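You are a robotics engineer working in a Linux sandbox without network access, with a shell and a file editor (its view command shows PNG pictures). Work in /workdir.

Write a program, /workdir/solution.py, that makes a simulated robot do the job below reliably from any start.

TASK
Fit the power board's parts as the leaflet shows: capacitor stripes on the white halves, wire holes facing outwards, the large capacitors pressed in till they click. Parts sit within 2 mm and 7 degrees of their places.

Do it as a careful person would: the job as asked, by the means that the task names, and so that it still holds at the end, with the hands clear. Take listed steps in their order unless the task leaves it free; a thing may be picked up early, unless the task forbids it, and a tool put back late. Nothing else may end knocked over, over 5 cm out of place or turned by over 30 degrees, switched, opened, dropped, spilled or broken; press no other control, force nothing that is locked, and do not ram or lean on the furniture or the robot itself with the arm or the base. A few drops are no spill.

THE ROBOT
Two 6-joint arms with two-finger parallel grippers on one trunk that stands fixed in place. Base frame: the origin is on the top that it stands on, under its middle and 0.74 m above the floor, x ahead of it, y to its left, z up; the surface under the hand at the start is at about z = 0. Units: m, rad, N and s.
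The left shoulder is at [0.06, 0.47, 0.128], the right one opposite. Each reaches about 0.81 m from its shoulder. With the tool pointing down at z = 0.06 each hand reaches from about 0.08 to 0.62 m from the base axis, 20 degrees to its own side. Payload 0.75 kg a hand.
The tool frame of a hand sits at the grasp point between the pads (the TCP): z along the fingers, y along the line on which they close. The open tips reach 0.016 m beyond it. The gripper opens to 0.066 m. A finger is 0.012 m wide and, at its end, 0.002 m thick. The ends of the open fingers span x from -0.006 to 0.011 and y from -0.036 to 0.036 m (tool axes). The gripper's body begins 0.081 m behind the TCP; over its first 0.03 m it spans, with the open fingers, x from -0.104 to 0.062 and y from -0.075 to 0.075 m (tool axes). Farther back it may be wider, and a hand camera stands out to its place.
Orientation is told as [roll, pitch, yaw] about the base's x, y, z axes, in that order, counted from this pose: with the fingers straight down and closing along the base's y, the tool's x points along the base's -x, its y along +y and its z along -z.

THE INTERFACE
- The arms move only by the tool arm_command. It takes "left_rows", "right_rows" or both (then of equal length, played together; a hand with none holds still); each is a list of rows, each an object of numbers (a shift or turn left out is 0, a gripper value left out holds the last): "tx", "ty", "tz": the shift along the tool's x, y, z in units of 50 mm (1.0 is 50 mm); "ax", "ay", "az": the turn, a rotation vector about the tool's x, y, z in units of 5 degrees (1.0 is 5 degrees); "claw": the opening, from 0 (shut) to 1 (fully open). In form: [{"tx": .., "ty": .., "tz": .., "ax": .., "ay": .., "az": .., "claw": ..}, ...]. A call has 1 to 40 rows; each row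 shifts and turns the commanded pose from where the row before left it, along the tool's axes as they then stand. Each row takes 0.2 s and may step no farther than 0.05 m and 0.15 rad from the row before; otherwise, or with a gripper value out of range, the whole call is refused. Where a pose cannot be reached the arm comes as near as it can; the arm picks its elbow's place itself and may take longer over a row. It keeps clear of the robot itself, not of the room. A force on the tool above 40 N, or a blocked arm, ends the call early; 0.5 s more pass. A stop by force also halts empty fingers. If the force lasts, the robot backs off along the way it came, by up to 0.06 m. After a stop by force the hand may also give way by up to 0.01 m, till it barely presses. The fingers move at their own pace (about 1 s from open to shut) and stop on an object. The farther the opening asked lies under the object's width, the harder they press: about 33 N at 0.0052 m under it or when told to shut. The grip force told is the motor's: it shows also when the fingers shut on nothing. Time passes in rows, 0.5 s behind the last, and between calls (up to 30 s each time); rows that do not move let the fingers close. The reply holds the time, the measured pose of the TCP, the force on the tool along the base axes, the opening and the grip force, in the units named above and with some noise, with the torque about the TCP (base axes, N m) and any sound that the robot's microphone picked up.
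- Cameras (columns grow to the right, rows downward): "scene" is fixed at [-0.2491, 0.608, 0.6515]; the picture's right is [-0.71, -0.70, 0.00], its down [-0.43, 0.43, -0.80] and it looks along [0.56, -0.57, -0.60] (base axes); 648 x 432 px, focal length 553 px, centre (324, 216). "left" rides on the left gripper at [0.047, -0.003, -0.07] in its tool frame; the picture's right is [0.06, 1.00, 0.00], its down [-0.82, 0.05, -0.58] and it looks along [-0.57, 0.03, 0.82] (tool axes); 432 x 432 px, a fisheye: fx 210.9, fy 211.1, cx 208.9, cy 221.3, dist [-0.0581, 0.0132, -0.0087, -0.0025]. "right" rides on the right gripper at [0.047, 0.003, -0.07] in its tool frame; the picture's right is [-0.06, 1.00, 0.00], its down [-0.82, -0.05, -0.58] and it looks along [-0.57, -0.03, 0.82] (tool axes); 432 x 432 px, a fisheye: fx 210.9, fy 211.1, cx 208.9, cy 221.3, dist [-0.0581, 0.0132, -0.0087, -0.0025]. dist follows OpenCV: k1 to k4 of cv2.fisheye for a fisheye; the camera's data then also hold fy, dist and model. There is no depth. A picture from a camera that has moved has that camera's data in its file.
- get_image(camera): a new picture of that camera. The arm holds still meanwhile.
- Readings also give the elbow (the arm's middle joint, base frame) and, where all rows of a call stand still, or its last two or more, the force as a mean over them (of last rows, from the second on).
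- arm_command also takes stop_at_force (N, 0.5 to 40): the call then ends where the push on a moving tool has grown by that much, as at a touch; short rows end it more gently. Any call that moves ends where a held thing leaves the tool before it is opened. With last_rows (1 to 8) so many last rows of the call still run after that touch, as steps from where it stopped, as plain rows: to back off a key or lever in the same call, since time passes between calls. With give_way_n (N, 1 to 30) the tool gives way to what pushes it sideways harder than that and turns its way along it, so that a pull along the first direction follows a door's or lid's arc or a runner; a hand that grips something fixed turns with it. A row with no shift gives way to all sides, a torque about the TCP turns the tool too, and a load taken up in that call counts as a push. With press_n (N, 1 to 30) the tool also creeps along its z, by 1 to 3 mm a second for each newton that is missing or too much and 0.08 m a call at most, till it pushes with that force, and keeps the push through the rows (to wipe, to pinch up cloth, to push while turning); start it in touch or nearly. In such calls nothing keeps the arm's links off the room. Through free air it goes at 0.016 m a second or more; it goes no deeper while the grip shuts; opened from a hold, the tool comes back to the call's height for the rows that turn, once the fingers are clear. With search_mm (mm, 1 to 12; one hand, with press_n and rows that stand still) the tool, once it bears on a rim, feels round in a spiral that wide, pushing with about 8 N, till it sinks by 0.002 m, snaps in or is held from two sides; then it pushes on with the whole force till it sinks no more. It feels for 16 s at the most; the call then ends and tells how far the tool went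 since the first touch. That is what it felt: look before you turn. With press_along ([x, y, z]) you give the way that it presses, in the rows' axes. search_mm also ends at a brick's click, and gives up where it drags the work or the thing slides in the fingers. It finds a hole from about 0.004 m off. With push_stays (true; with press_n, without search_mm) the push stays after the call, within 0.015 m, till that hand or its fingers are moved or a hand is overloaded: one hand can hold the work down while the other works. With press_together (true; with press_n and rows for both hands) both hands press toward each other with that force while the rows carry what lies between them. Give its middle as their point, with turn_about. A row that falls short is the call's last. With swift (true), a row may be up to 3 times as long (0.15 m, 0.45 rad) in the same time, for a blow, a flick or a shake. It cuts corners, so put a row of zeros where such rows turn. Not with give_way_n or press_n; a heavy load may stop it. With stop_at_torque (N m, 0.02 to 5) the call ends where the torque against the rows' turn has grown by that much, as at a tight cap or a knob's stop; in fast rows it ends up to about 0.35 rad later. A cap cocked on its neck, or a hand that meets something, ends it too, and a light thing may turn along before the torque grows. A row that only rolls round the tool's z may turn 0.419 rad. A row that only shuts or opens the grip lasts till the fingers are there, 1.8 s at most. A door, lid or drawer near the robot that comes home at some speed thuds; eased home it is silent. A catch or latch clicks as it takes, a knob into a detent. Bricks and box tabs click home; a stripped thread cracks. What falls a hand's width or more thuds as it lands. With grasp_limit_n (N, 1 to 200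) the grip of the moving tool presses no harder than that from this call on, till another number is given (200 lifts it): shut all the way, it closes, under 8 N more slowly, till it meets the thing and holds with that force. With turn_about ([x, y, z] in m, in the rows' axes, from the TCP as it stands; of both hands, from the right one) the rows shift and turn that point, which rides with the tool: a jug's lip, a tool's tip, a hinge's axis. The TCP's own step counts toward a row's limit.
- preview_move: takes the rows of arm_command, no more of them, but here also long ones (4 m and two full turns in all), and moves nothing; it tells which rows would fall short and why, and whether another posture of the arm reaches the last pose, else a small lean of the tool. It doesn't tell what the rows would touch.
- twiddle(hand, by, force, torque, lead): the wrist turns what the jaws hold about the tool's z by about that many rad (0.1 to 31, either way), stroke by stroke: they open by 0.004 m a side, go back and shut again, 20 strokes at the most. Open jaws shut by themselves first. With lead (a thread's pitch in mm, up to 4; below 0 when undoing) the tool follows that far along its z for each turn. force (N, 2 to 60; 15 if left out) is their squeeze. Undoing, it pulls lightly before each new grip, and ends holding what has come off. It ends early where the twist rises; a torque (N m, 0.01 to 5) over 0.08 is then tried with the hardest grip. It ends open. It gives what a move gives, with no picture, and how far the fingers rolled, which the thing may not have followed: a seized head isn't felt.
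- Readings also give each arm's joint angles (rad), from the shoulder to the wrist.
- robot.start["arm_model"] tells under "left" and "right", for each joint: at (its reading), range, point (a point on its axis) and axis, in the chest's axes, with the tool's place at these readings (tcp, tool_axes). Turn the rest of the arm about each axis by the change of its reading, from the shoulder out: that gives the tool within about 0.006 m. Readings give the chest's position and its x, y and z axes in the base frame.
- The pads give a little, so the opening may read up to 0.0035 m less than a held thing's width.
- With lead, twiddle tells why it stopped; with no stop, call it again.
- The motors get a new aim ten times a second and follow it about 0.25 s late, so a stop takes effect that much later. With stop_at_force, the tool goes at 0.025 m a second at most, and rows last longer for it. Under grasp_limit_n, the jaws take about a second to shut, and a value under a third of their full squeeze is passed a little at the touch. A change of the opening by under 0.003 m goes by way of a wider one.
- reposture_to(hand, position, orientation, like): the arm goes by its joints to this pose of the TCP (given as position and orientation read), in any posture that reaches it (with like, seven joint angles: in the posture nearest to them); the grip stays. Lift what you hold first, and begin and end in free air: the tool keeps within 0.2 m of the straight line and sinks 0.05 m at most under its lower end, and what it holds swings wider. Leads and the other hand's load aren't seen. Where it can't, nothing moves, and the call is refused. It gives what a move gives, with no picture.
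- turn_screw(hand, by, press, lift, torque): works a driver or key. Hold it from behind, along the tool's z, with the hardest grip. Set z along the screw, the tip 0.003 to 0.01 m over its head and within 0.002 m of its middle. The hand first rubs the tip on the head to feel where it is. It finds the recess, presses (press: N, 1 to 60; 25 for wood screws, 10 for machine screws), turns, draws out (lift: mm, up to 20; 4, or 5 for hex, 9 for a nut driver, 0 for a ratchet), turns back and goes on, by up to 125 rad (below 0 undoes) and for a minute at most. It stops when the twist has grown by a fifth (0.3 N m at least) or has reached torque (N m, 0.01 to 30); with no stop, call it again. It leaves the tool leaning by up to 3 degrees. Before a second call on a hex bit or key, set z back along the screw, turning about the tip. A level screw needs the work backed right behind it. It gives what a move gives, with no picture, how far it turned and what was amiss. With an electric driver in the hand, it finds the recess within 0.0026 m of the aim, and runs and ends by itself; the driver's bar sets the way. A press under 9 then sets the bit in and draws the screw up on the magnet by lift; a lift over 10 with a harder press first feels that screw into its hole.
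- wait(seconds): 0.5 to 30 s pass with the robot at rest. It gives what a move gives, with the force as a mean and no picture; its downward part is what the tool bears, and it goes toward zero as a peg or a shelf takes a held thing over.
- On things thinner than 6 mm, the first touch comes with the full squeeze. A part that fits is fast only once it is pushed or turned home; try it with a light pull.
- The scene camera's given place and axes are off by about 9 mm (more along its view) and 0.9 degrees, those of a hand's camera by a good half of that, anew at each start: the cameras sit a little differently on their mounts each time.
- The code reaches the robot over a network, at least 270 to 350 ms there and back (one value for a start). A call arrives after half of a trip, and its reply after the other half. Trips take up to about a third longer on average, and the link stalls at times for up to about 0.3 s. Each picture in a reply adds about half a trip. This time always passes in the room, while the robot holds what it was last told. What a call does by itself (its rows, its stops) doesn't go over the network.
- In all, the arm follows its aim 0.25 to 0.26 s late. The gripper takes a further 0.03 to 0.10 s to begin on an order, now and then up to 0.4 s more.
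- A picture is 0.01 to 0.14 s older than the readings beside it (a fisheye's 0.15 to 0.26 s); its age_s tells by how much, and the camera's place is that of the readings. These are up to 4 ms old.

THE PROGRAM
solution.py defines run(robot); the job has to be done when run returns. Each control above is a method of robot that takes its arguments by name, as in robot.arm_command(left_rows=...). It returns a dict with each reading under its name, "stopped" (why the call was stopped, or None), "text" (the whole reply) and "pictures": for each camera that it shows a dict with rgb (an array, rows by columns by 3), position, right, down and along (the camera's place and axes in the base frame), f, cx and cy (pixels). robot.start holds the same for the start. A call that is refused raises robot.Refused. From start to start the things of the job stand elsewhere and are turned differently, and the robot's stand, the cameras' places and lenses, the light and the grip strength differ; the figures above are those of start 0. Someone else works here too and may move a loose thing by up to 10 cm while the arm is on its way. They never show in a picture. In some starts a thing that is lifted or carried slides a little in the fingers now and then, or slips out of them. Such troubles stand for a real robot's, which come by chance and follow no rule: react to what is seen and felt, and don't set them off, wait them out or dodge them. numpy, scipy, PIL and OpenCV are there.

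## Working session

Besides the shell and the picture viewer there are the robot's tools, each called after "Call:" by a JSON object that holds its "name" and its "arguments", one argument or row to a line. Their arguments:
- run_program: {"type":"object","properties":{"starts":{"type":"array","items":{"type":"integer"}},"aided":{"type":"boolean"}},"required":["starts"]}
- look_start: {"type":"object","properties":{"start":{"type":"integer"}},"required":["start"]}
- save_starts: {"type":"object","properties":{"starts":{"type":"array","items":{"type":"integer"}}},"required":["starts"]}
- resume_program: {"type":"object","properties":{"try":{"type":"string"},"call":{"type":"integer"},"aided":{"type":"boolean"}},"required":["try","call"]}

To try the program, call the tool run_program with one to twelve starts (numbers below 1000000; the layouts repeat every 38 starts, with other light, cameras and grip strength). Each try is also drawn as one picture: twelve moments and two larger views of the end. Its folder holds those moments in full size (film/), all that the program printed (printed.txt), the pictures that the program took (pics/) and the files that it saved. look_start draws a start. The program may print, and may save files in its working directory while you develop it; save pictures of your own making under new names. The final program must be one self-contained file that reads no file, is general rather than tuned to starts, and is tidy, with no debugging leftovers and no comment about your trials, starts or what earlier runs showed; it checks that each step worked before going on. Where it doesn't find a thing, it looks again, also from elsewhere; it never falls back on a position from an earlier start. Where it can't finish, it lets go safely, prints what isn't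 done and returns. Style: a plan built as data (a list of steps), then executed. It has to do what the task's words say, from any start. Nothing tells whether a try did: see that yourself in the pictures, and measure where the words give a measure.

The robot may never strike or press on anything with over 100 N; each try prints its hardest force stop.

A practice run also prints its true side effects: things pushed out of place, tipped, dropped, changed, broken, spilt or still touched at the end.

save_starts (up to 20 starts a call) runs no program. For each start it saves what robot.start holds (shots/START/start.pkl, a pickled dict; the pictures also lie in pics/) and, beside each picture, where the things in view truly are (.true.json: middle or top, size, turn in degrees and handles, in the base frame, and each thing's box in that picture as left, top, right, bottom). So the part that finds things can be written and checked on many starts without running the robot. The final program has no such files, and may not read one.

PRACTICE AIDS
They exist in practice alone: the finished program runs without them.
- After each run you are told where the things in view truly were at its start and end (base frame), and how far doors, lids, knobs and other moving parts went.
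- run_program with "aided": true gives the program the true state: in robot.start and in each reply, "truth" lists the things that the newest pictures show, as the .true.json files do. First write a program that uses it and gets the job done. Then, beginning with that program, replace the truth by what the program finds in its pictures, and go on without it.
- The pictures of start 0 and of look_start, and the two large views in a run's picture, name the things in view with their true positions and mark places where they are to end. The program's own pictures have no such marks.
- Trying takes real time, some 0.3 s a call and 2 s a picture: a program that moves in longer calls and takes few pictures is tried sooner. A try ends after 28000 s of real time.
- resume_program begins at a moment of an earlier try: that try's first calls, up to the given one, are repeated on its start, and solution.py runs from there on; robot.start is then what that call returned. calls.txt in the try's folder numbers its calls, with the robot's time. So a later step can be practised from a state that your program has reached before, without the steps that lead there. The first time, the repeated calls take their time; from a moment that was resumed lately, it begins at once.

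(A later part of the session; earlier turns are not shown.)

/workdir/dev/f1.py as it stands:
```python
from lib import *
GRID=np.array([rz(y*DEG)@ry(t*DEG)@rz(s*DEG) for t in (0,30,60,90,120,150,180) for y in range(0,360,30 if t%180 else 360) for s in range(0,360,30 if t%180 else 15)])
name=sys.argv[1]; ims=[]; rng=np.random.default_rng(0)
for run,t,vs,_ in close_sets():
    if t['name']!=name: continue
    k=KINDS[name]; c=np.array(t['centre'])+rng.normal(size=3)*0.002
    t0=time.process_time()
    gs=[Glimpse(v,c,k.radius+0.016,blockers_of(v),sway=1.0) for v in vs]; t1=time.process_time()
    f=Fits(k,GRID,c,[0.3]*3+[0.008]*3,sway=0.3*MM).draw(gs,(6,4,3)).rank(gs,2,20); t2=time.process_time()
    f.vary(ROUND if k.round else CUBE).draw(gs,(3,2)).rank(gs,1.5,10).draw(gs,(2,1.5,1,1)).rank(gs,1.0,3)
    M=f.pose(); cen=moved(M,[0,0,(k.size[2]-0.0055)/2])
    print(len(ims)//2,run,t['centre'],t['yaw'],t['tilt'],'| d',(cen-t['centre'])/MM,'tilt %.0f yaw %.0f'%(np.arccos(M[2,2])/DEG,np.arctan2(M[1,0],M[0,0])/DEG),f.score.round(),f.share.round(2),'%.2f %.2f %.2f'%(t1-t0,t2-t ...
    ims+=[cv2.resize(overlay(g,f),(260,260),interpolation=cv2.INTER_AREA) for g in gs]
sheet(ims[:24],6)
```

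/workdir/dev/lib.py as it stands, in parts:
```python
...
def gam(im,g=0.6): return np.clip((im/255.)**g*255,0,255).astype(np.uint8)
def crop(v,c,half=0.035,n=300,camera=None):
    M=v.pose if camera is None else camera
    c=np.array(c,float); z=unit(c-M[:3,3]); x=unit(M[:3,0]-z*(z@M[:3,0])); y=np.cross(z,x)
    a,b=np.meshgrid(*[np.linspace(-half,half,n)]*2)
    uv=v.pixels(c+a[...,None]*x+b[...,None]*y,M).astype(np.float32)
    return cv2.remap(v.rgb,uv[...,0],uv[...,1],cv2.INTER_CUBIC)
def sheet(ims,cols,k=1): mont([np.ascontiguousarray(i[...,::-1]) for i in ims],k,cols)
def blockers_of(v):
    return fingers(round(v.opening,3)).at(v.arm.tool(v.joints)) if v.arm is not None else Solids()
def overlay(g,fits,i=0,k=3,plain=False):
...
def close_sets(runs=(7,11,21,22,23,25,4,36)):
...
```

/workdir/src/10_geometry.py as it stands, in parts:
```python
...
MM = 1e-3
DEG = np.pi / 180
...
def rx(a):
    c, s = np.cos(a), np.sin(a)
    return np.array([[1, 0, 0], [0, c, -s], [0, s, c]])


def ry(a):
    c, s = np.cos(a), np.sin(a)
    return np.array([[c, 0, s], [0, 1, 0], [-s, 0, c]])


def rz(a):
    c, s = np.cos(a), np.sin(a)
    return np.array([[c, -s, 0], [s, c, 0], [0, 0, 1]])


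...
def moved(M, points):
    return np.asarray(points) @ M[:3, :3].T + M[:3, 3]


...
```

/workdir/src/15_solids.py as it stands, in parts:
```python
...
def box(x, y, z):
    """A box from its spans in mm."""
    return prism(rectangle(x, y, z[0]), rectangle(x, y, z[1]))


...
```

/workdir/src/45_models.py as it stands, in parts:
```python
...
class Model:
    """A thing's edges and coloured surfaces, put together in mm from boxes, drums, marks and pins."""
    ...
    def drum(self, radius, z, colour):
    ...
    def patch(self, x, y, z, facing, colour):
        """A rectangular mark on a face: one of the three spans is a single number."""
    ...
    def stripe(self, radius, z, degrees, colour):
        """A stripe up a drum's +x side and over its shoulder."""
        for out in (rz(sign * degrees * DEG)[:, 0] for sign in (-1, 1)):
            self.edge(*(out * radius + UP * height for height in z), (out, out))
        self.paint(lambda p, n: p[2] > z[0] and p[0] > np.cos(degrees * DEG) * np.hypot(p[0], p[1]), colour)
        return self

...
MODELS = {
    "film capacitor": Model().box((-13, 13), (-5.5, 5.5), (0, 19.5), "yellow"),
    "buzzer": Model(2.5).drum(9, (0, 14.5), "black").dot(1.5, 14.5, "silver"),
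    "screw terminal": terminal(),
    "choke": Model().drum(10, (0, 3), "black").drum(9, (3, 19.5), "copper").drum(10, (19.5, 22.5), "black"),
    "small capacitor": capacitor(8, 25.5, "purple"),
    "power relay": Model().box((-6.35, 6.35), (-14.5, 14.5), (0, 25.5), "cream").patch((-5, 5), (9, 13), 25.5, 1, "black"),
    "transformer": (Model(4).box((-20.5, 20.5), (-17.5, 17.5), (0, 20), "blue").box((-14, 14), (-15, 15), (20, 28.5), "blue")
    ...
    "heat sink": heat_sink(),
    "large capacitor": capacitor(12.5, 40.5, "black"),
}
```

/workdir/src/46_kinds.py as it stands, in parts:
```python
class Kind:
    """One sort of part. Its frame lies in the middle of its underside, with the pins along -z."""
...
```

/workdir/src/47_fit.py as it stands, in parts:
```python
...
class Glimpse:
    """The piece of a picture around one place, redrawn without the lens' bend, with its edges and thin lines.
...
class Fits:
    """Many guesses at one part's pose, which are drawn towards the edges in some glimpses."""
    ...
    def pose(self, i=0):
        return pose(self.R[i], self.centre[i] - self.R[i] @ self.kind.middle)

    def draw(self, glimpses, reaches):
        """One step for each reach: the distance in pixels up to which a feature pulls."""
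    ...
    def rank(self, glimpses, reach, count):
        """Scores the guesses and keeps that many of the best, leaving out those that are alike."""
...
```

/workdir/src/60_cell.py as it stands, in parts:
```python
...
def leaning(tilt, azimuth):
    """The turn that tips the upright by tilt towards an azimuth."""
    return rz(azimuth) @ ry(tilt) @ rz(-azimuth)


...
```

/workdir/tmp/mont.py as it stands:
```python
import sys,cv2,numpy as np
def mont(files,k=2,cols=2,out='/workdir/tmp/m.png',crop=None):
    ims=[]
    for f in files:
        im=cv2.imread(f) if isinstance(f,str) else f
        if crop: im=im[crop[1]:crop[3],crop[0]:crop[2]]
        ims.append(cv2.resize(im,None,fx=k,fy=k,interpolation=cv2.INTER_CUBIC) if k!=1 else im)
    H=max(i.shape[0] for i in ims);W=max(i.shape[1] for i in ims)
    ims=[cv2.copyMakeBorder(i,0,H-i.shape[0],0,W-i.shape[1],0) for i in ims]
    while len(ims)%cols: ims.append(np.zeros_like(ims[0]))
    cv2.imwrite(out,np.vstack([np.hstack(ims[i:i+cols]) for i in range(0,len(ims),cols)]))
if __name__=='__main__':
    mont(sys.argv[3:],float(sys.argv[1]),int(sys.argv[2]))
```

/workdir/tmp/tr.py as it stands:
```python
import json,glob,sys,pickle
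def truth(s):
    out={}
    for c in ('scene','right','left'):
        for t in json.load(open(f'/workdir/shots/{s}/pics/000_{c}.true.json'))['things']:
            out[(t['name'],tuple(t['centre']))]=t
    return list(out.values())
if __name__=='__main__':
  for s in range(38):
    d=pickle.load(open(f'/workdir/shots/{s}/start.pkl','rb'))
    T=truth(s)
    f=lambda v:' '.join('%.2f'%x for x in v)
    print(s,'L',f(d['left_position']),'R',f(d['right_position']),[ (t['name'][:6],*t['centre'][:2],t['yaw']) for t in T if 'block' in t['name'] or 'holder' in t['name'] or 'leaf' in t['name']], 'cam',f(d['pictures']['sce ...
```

View /workdir/tmp/m.png

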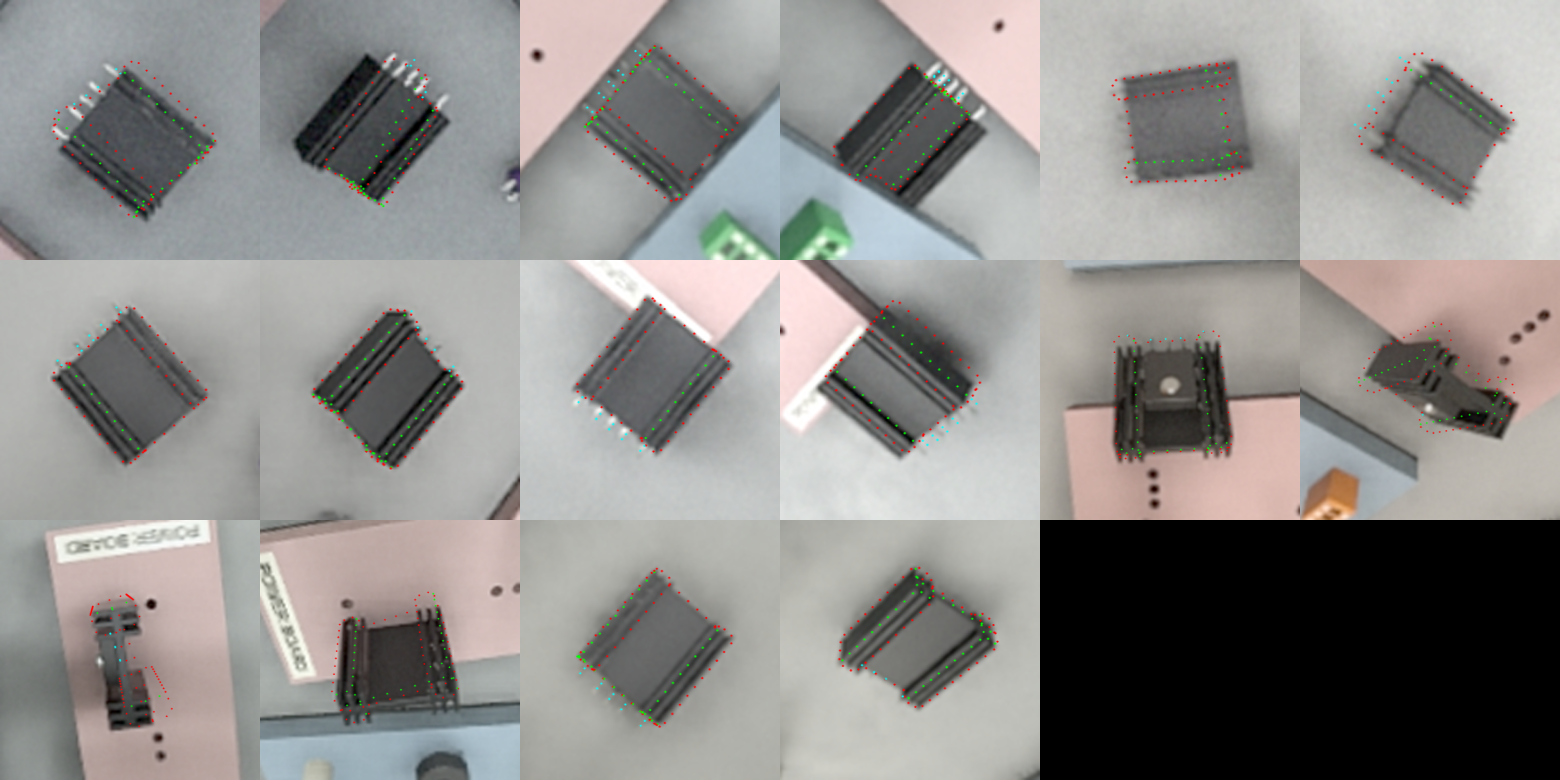

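```bash
cd /workdir/dev; cat > v4.py <<'E'
from lib import *
ims=[]
name=sys.argv[1]; runs=[int(x) for x in sys.argv[2:]]
for run,t,vs,_ in close_sets(runs):
    if t['name']!=name: continue
    for v in vs: ims.append(gam(crop(v,t['centre'],0.032,400),0.5))
sheet(ims[:8],4)
E
python v4.py 'heat sink' 25 4 7 22
```

```text
(no output)
```

View /workdir/tmp/m.png

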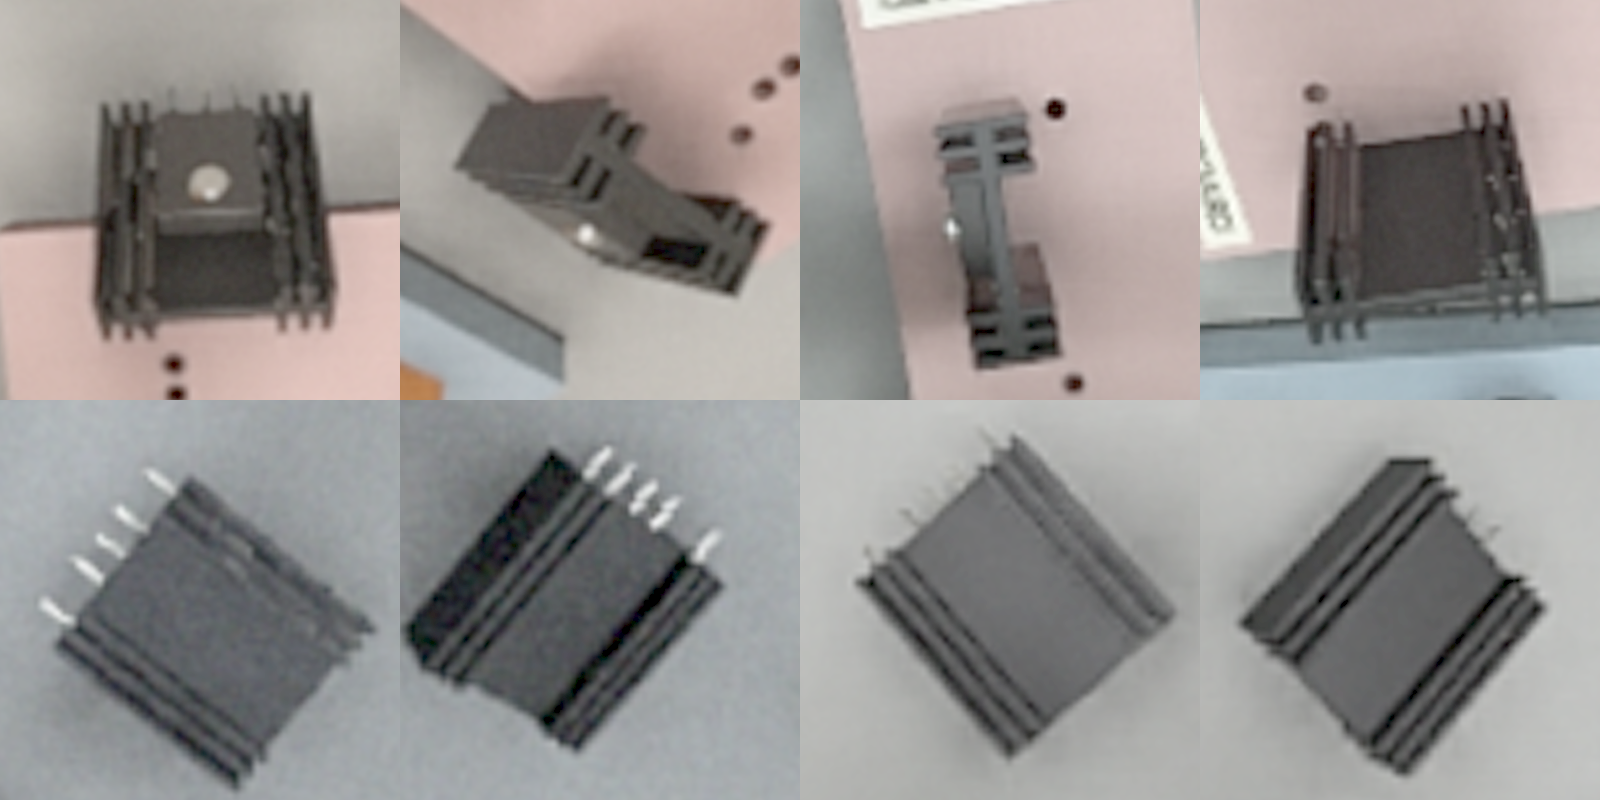

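```bash
cd /workdir/dev; python v4.py 'transformer' 25 4 7 22
```

```text
(no output)
```

View /workdir/tmp/m.png

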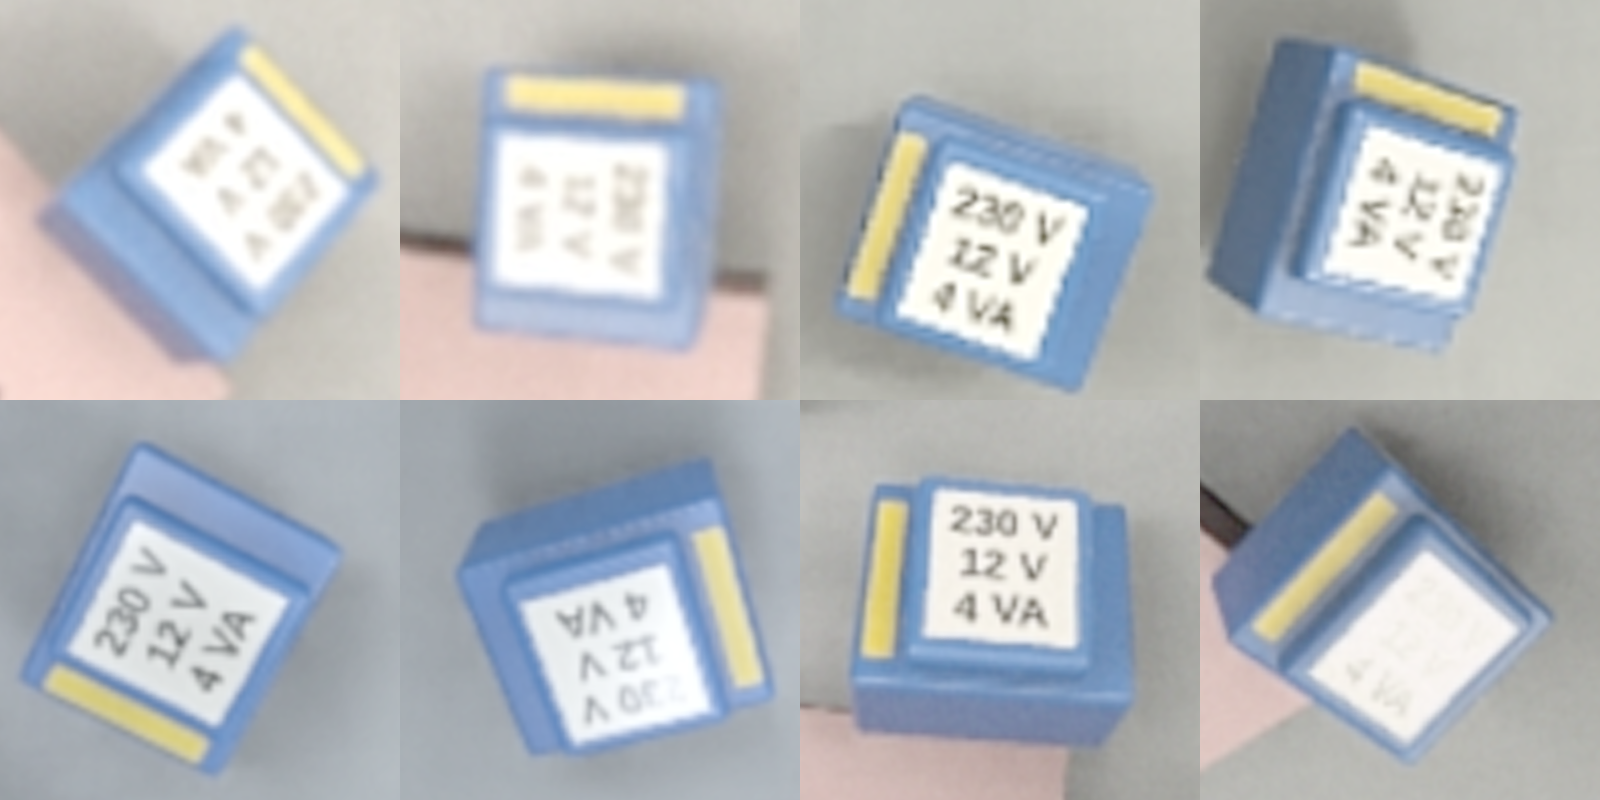

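```bash
cd /workdir/dev; python f1.py 'transformer'; cp ../tmp/m.png ../tmp/m2.png
```

```text
0 7 [0.171, 0.309, 0.017] -160.0 0 | d [ 1.094 -2.174 -4.724] tilt 8 yaw -161 [666. 596. 492.] [0.29 0.24 0.2 ] 0.06 0.74 0.34
1 11 [0.482, 0.342, 0.019] -120.0 33 | d [ 0.343  1.138 -2.552] tilt 51 yaw -121 [992. 907. 868.] [0.48 0.45 0.41] 0.06 0.67 0.34
2 21 [0.504, 0.286, 0.017] 1.0 0 | d [ 5.598  0.685 -5.492] tilt 6 yaw 1 [583. 526. 258.] [0.25 0.24 0.1 ] 0.05 0.56 0.28
3 22 [0.209, 0.347, 0.019] 89.0 24 | d [ 1.355 -0.777 -1.43 ] tilt 35 yaw 88 [448. 258. 236.] [0.18 0.11 0.1 ] 0.06 0.67 0.33
4 23 [0.471, 0.265, 0.019] -101.0 28 | d [-3.583  2.589 -8.859] tilt 27 yaw -100 [409. 389. 376.] [0.25 0.24 0.27] 0.04 0.69 0.34
5 25 [0.193, 0.333, 0.019] 2.0 13 | d [-2.503  1.571 -2.851] tilt 21 yaw 2 [216. 178. 104.] [0.13 0.11 0.06] 0.04 0.70 0.35
6 4 [0.338, 0.425, 0.017] 74.0 0 | d [ 3.56   1.106 -5.832] tilt 5 yaw 73 [441. 379. 293.] [0.27 0.23 0.18] 0.02 0.54 0.29
7 36 [0.262, 0.39, 0.017] -2.0 0 | d [ 3.783 -1.951 -1.995] tilt 24 yaw -1 [479. 427. 424.] [0.2  0.17 0.17] 0.05 0.67 0.33
```

View /workdir/tmp/m2.png

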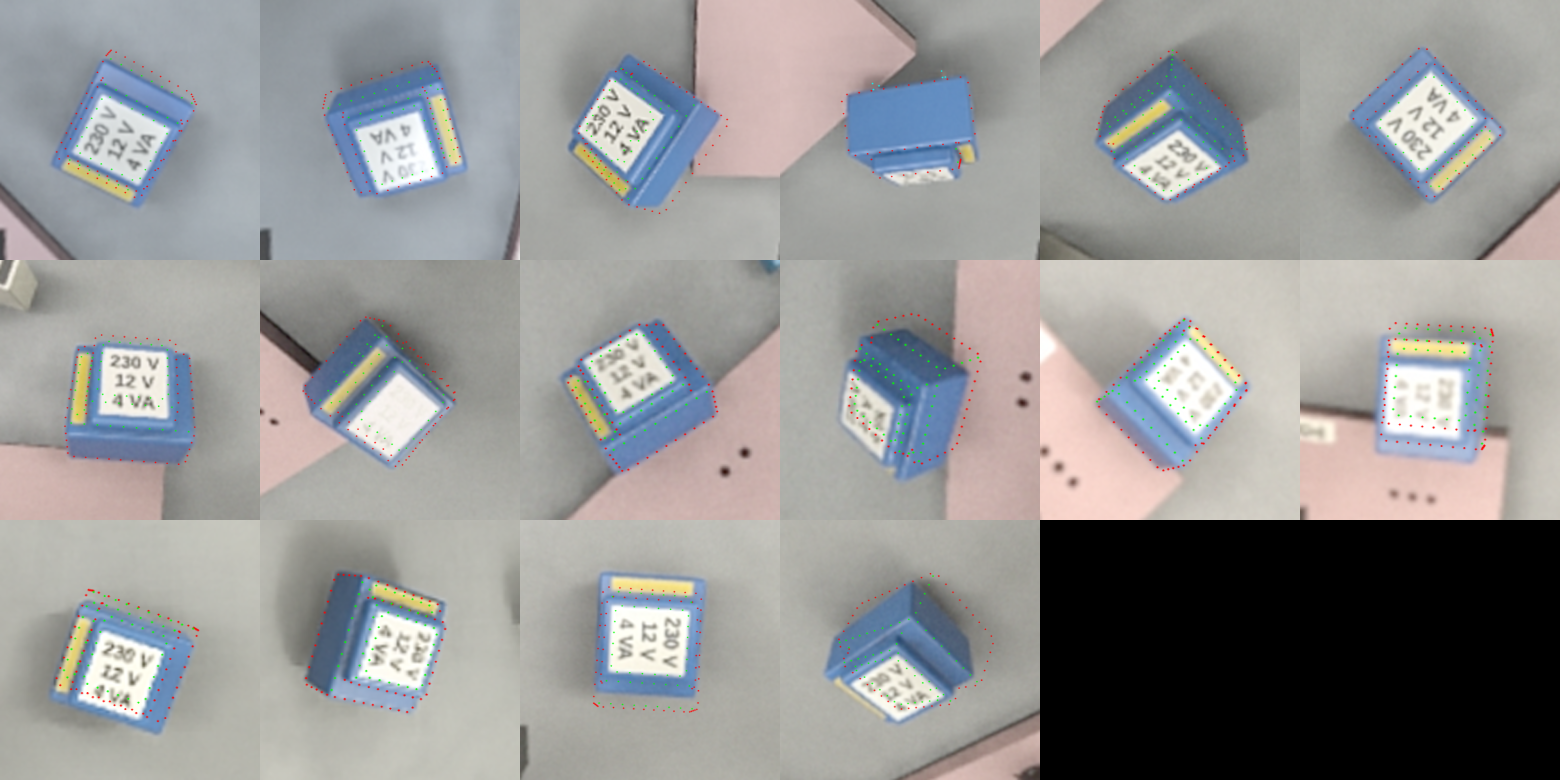

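```bash
cd /workdir/dev; cat > dims.py <<'E'
from lib import *
def tr(p):
    return (Model(3).box((-p['a'],p['a']),(-p['b'],p['b']),(0,p['h1']),'blue').box((-p['c'],p['c']),(-p['d'],p['d']),(p['h1'],p['h']),'blue')
      .patch((-p['e'],p['e']),(-p['f'],p['f']),p['h'],1,'label').patch((-p['g1'],-p['g2']),(-p['g3'],p['g3']),p['h1'],1,'yellow'))
def hs(p):
    m=Model(4).box((-p['a'],p['a']),(-p['w'],p['w']),(0,p['h']),'black')
    for x in (p['a']-0.6,(p['a']-0.6+p['i'])/2,p['i']):
        for s in(-1,1): m.box((s*x-0.6,s*x+0.6),(-p['b'],p['b']),(0,p['h']),'black')
    return m.box((-p['t'],p['t']),(-p['ty'],-p['w']),(p['t0'],p['t1']),'black')
def film(p): return Model().box((-p['a'],p['a']),(-p['b'],p['b']),(0,p['h']),'yellow')
def relay(p): return Model().box((-p['a'],p['a']),(-p['b'],p['b']),(0,p['h']),'cream').patch((-p['c'],p['c']),(p['y0'],p['y1']),p['h'],1,'black')
def choke(p): return Model().drum(p['r'],(0,p['h0']),'black').drum(p['c'],(p['h0'],p['h1']),'copper').drum(p['r'],(p['h1'],p['h']),'black')
def buzzer(p): return Model(2.5).drum(p['r'],(0,p['h']),'black').dot(p['d'],p['h'],'silver')
def term(p):
    m=Model(2.5).box((-p['a'],p['a']),(-p['b'],p['b']),(0,p['h']),'sky')
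    for x in (-7.62,0,7.62): m.dot(p['d'],p['h'],None,x).patch((x-p['w'],x+p['w']),-p['b'],(p['z0'],p['z1']),-1,'socket')
    return m
def cap(c):
    return lambda p: Model().drum(p['r'],(0,p['h']),c).stripe(p['r'],(p['z'],p['h']),p['deg']*4,'pale').dot(p['d'],p['h'],'silver')
B={'transformer':(tr,dict(a=20.5,b=17.5,h1=23,h=28.3,c=12.5,d=14.5,e=10,f=11.5,g1=19,g2=15,g3=14)),
 'heat sink':(hs,dict(a=17.5,w=1.5,h=38,i=10.3,b=6.35,t=8,ty=6.3,t0=2,t1=23)),
 'film capacitor':(film,dict(a=13,b=5.5,h=19.5)),
 'power relay':(relay,dict(a=6.35,b=14.5,h=25.3,c=5,y0=9,y1=13)),
 'choke':(choke,dict(r=10,c=9,h0=3,h1=19.5,h=22.3)),
 'buzzer':(buzzer,dict(r=9,h=14.3,d=1.5)),
 'screw terminal':(term,dict(a=11.4,b=6,h=17.3,d=2.7,w=2.5,z0=2,z1=9)),
 'small capacitor':(cap('purple'),dict(r=8,h=25.3,z=2,deg=7.5,d=6)),
 'large capacitor':(cap('black'),dict(r=12.5,h=40.3,z=2,deg=7.5,d=9.5))}
def truth_turns(t,n=24):
    out=[]
    for psi in np.arange(n)*2*np.pi/n if t['tilt']>1 else [0]:
        Lr=leaning(t['tilt']*DEG,psi); S=np.array([Lr@rz(s) for s in np.arange(360)*DEG])
        d=(np.arctan2(S[:,1,0],S[:,0,0])-t['yaw']*DEG+np.pi)%(2*np.pi)-np.pi
        if abs(d).min()<4*DEG: out.append(S[abs(d).argmin()])
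    if t['tilt']>85:
        out+=[rz(t['yaw']*DEG)@rx(s*t['tilt']*DEG) for s in(-1,1)]
        out+=[rz(psi)@ry(np.pi/2)@rz(s) for psi in np.arange(24)*15*DEG for s in (0,np.pi)]
    return np.array(out)
def kind_of(name,p):
    MODELS[name]=B[name][0](p); return Kind(name)
if __name__=='__main__':
    name=sys.argv[1]; p=B[name][1]; k=kind_of(name,p); cases=[]
    for run,t,vs,_ in close_sets():
        if t['name']!=name: continue
        c=np.array(t['centre']); gs=[Glimpse(v,c,k.radius+0.014,blockers_of(v),sway=1.0) for v in vs]
        R=truth_turns(t); R=np.repeat(R,5,0); cs=c+R[:,:,2]*0.00275+np.tile([[0,0,0],[3,0,0],[-3,0,0],[0,3,0],[0,-3,0]],(len(R)//5,1))*MM
        f=Fits(k,R,cs,[0.02]*3+[0.004,0.004,0.001],sway=0.3*MM).draw(gs,(5,3,2,1.5)).rank(gs,1.3,1)
        cases.append([gs,f.R[0],f.centre[0],t,run])
    cases=cases[:14]
    def total(p,keep=False):
        k=kind_of(name,p); s=0; ims=[]
        for cs in cases:
            gs,R,c,t,run=cs; f=Fits(k,R,c,[0.02]*3+[0.003,0.003,0.001],sway=0.3*MM).draw(gs,(2,1.2)).rank(gs,1.0,1); s+=f.score[0]
            if keep:
                cs[1:3]=f.R[0],f.centre[0]; ims+=[cv2.resize(overlay(g,f,k=4),(300,300),interpolation=cv2.INTER_AREA) for g in gs]
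                if keep>1: M=f.pose(); print(run,t['yaw'],t['tilt'],(moved(M,[0,0,(k.size[2]-0.0055)/2])-t['centre'])/MM,'tilt %.0f yaw %.0f'%(np.arccos(M[2,2])/DEG,np.arctan2(M[1,0],M[0,0])/DEG),f.score.round(),f.share.round(2))
        if keep>1: sheet(ims[:15],5)
        return s
    Fits.AREA_WORTH=0.03
    for step in (1,0.6,0.3):
        best=total(p,1)
        for key in p:
            for d in (step,-step):
                while True:
                    q={**p,key:p[key]+d}; s=total(q)
                    if s<=best: break
                    p,best=q,s
        print(round(best),{k:round(v,1) for k,v in p.items()})
    total(p,2)
E
python dims.py transformer
```

```text
4008 {'a': 20.5, 'b': 16.5, 'h1': 22, 'h': 28.3, 'c': 13.5, 'd': 14.5, 'e': 11, 'f': 12.5, 'g1': 19, 'g2': 14, 'g3': 14}
4525 {'a': 19.9, 'b': 16.5, 'h1': 22, 'h': 28.3, 'c': 14.1, 'd': 14.5, 'e': 11, 'f': 11.9, 'g1': 19, 'g2': 14.6, 'g3': 13.4}
5035 {'a': 19.9, 'b': 16.8, 'h1': 22, 'h': 28.0, 'c': 13.2, 'd': 14.8, 'e': 11, 'f': 12.5, 'g1': 19.3, 'g2': 14.9, 'g3': 13.4}
7 -160.0 0 [ 2.683 -1.594 -1.207] tilt 1 yaw -160 [772.] [0.5]
11 -120.0 33 [ 2.582  0.018 -0.21 ] tilt 34 yaw -120 [886.] [0.62]
21 1.0 0 [ 4.397  1.826 -1.151] tilt 6 yaw 2 [571.] [0.35]
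22 89.0 24 [ 2.96  -1.237 -0.726] tilt 23 yaw 89 [916.] [0.56]
23 -101.0 28 [-3.324  3.635  0.777] tilt 29 yaw -101 [503.] [0.47]
25 2.0 13 [-0.505  1.17   1.232] tilt 12 yaw 3 [257.] [0.21]
4 74.0 0 [ 5.627  0.085 -2.37 ] tilt 5 yaw 73 [406.] [0.38]
36 -2.0 0 [-3.112 -2.042 -0.809] tilt 2 yaw -2 [724.] [0.48]
```

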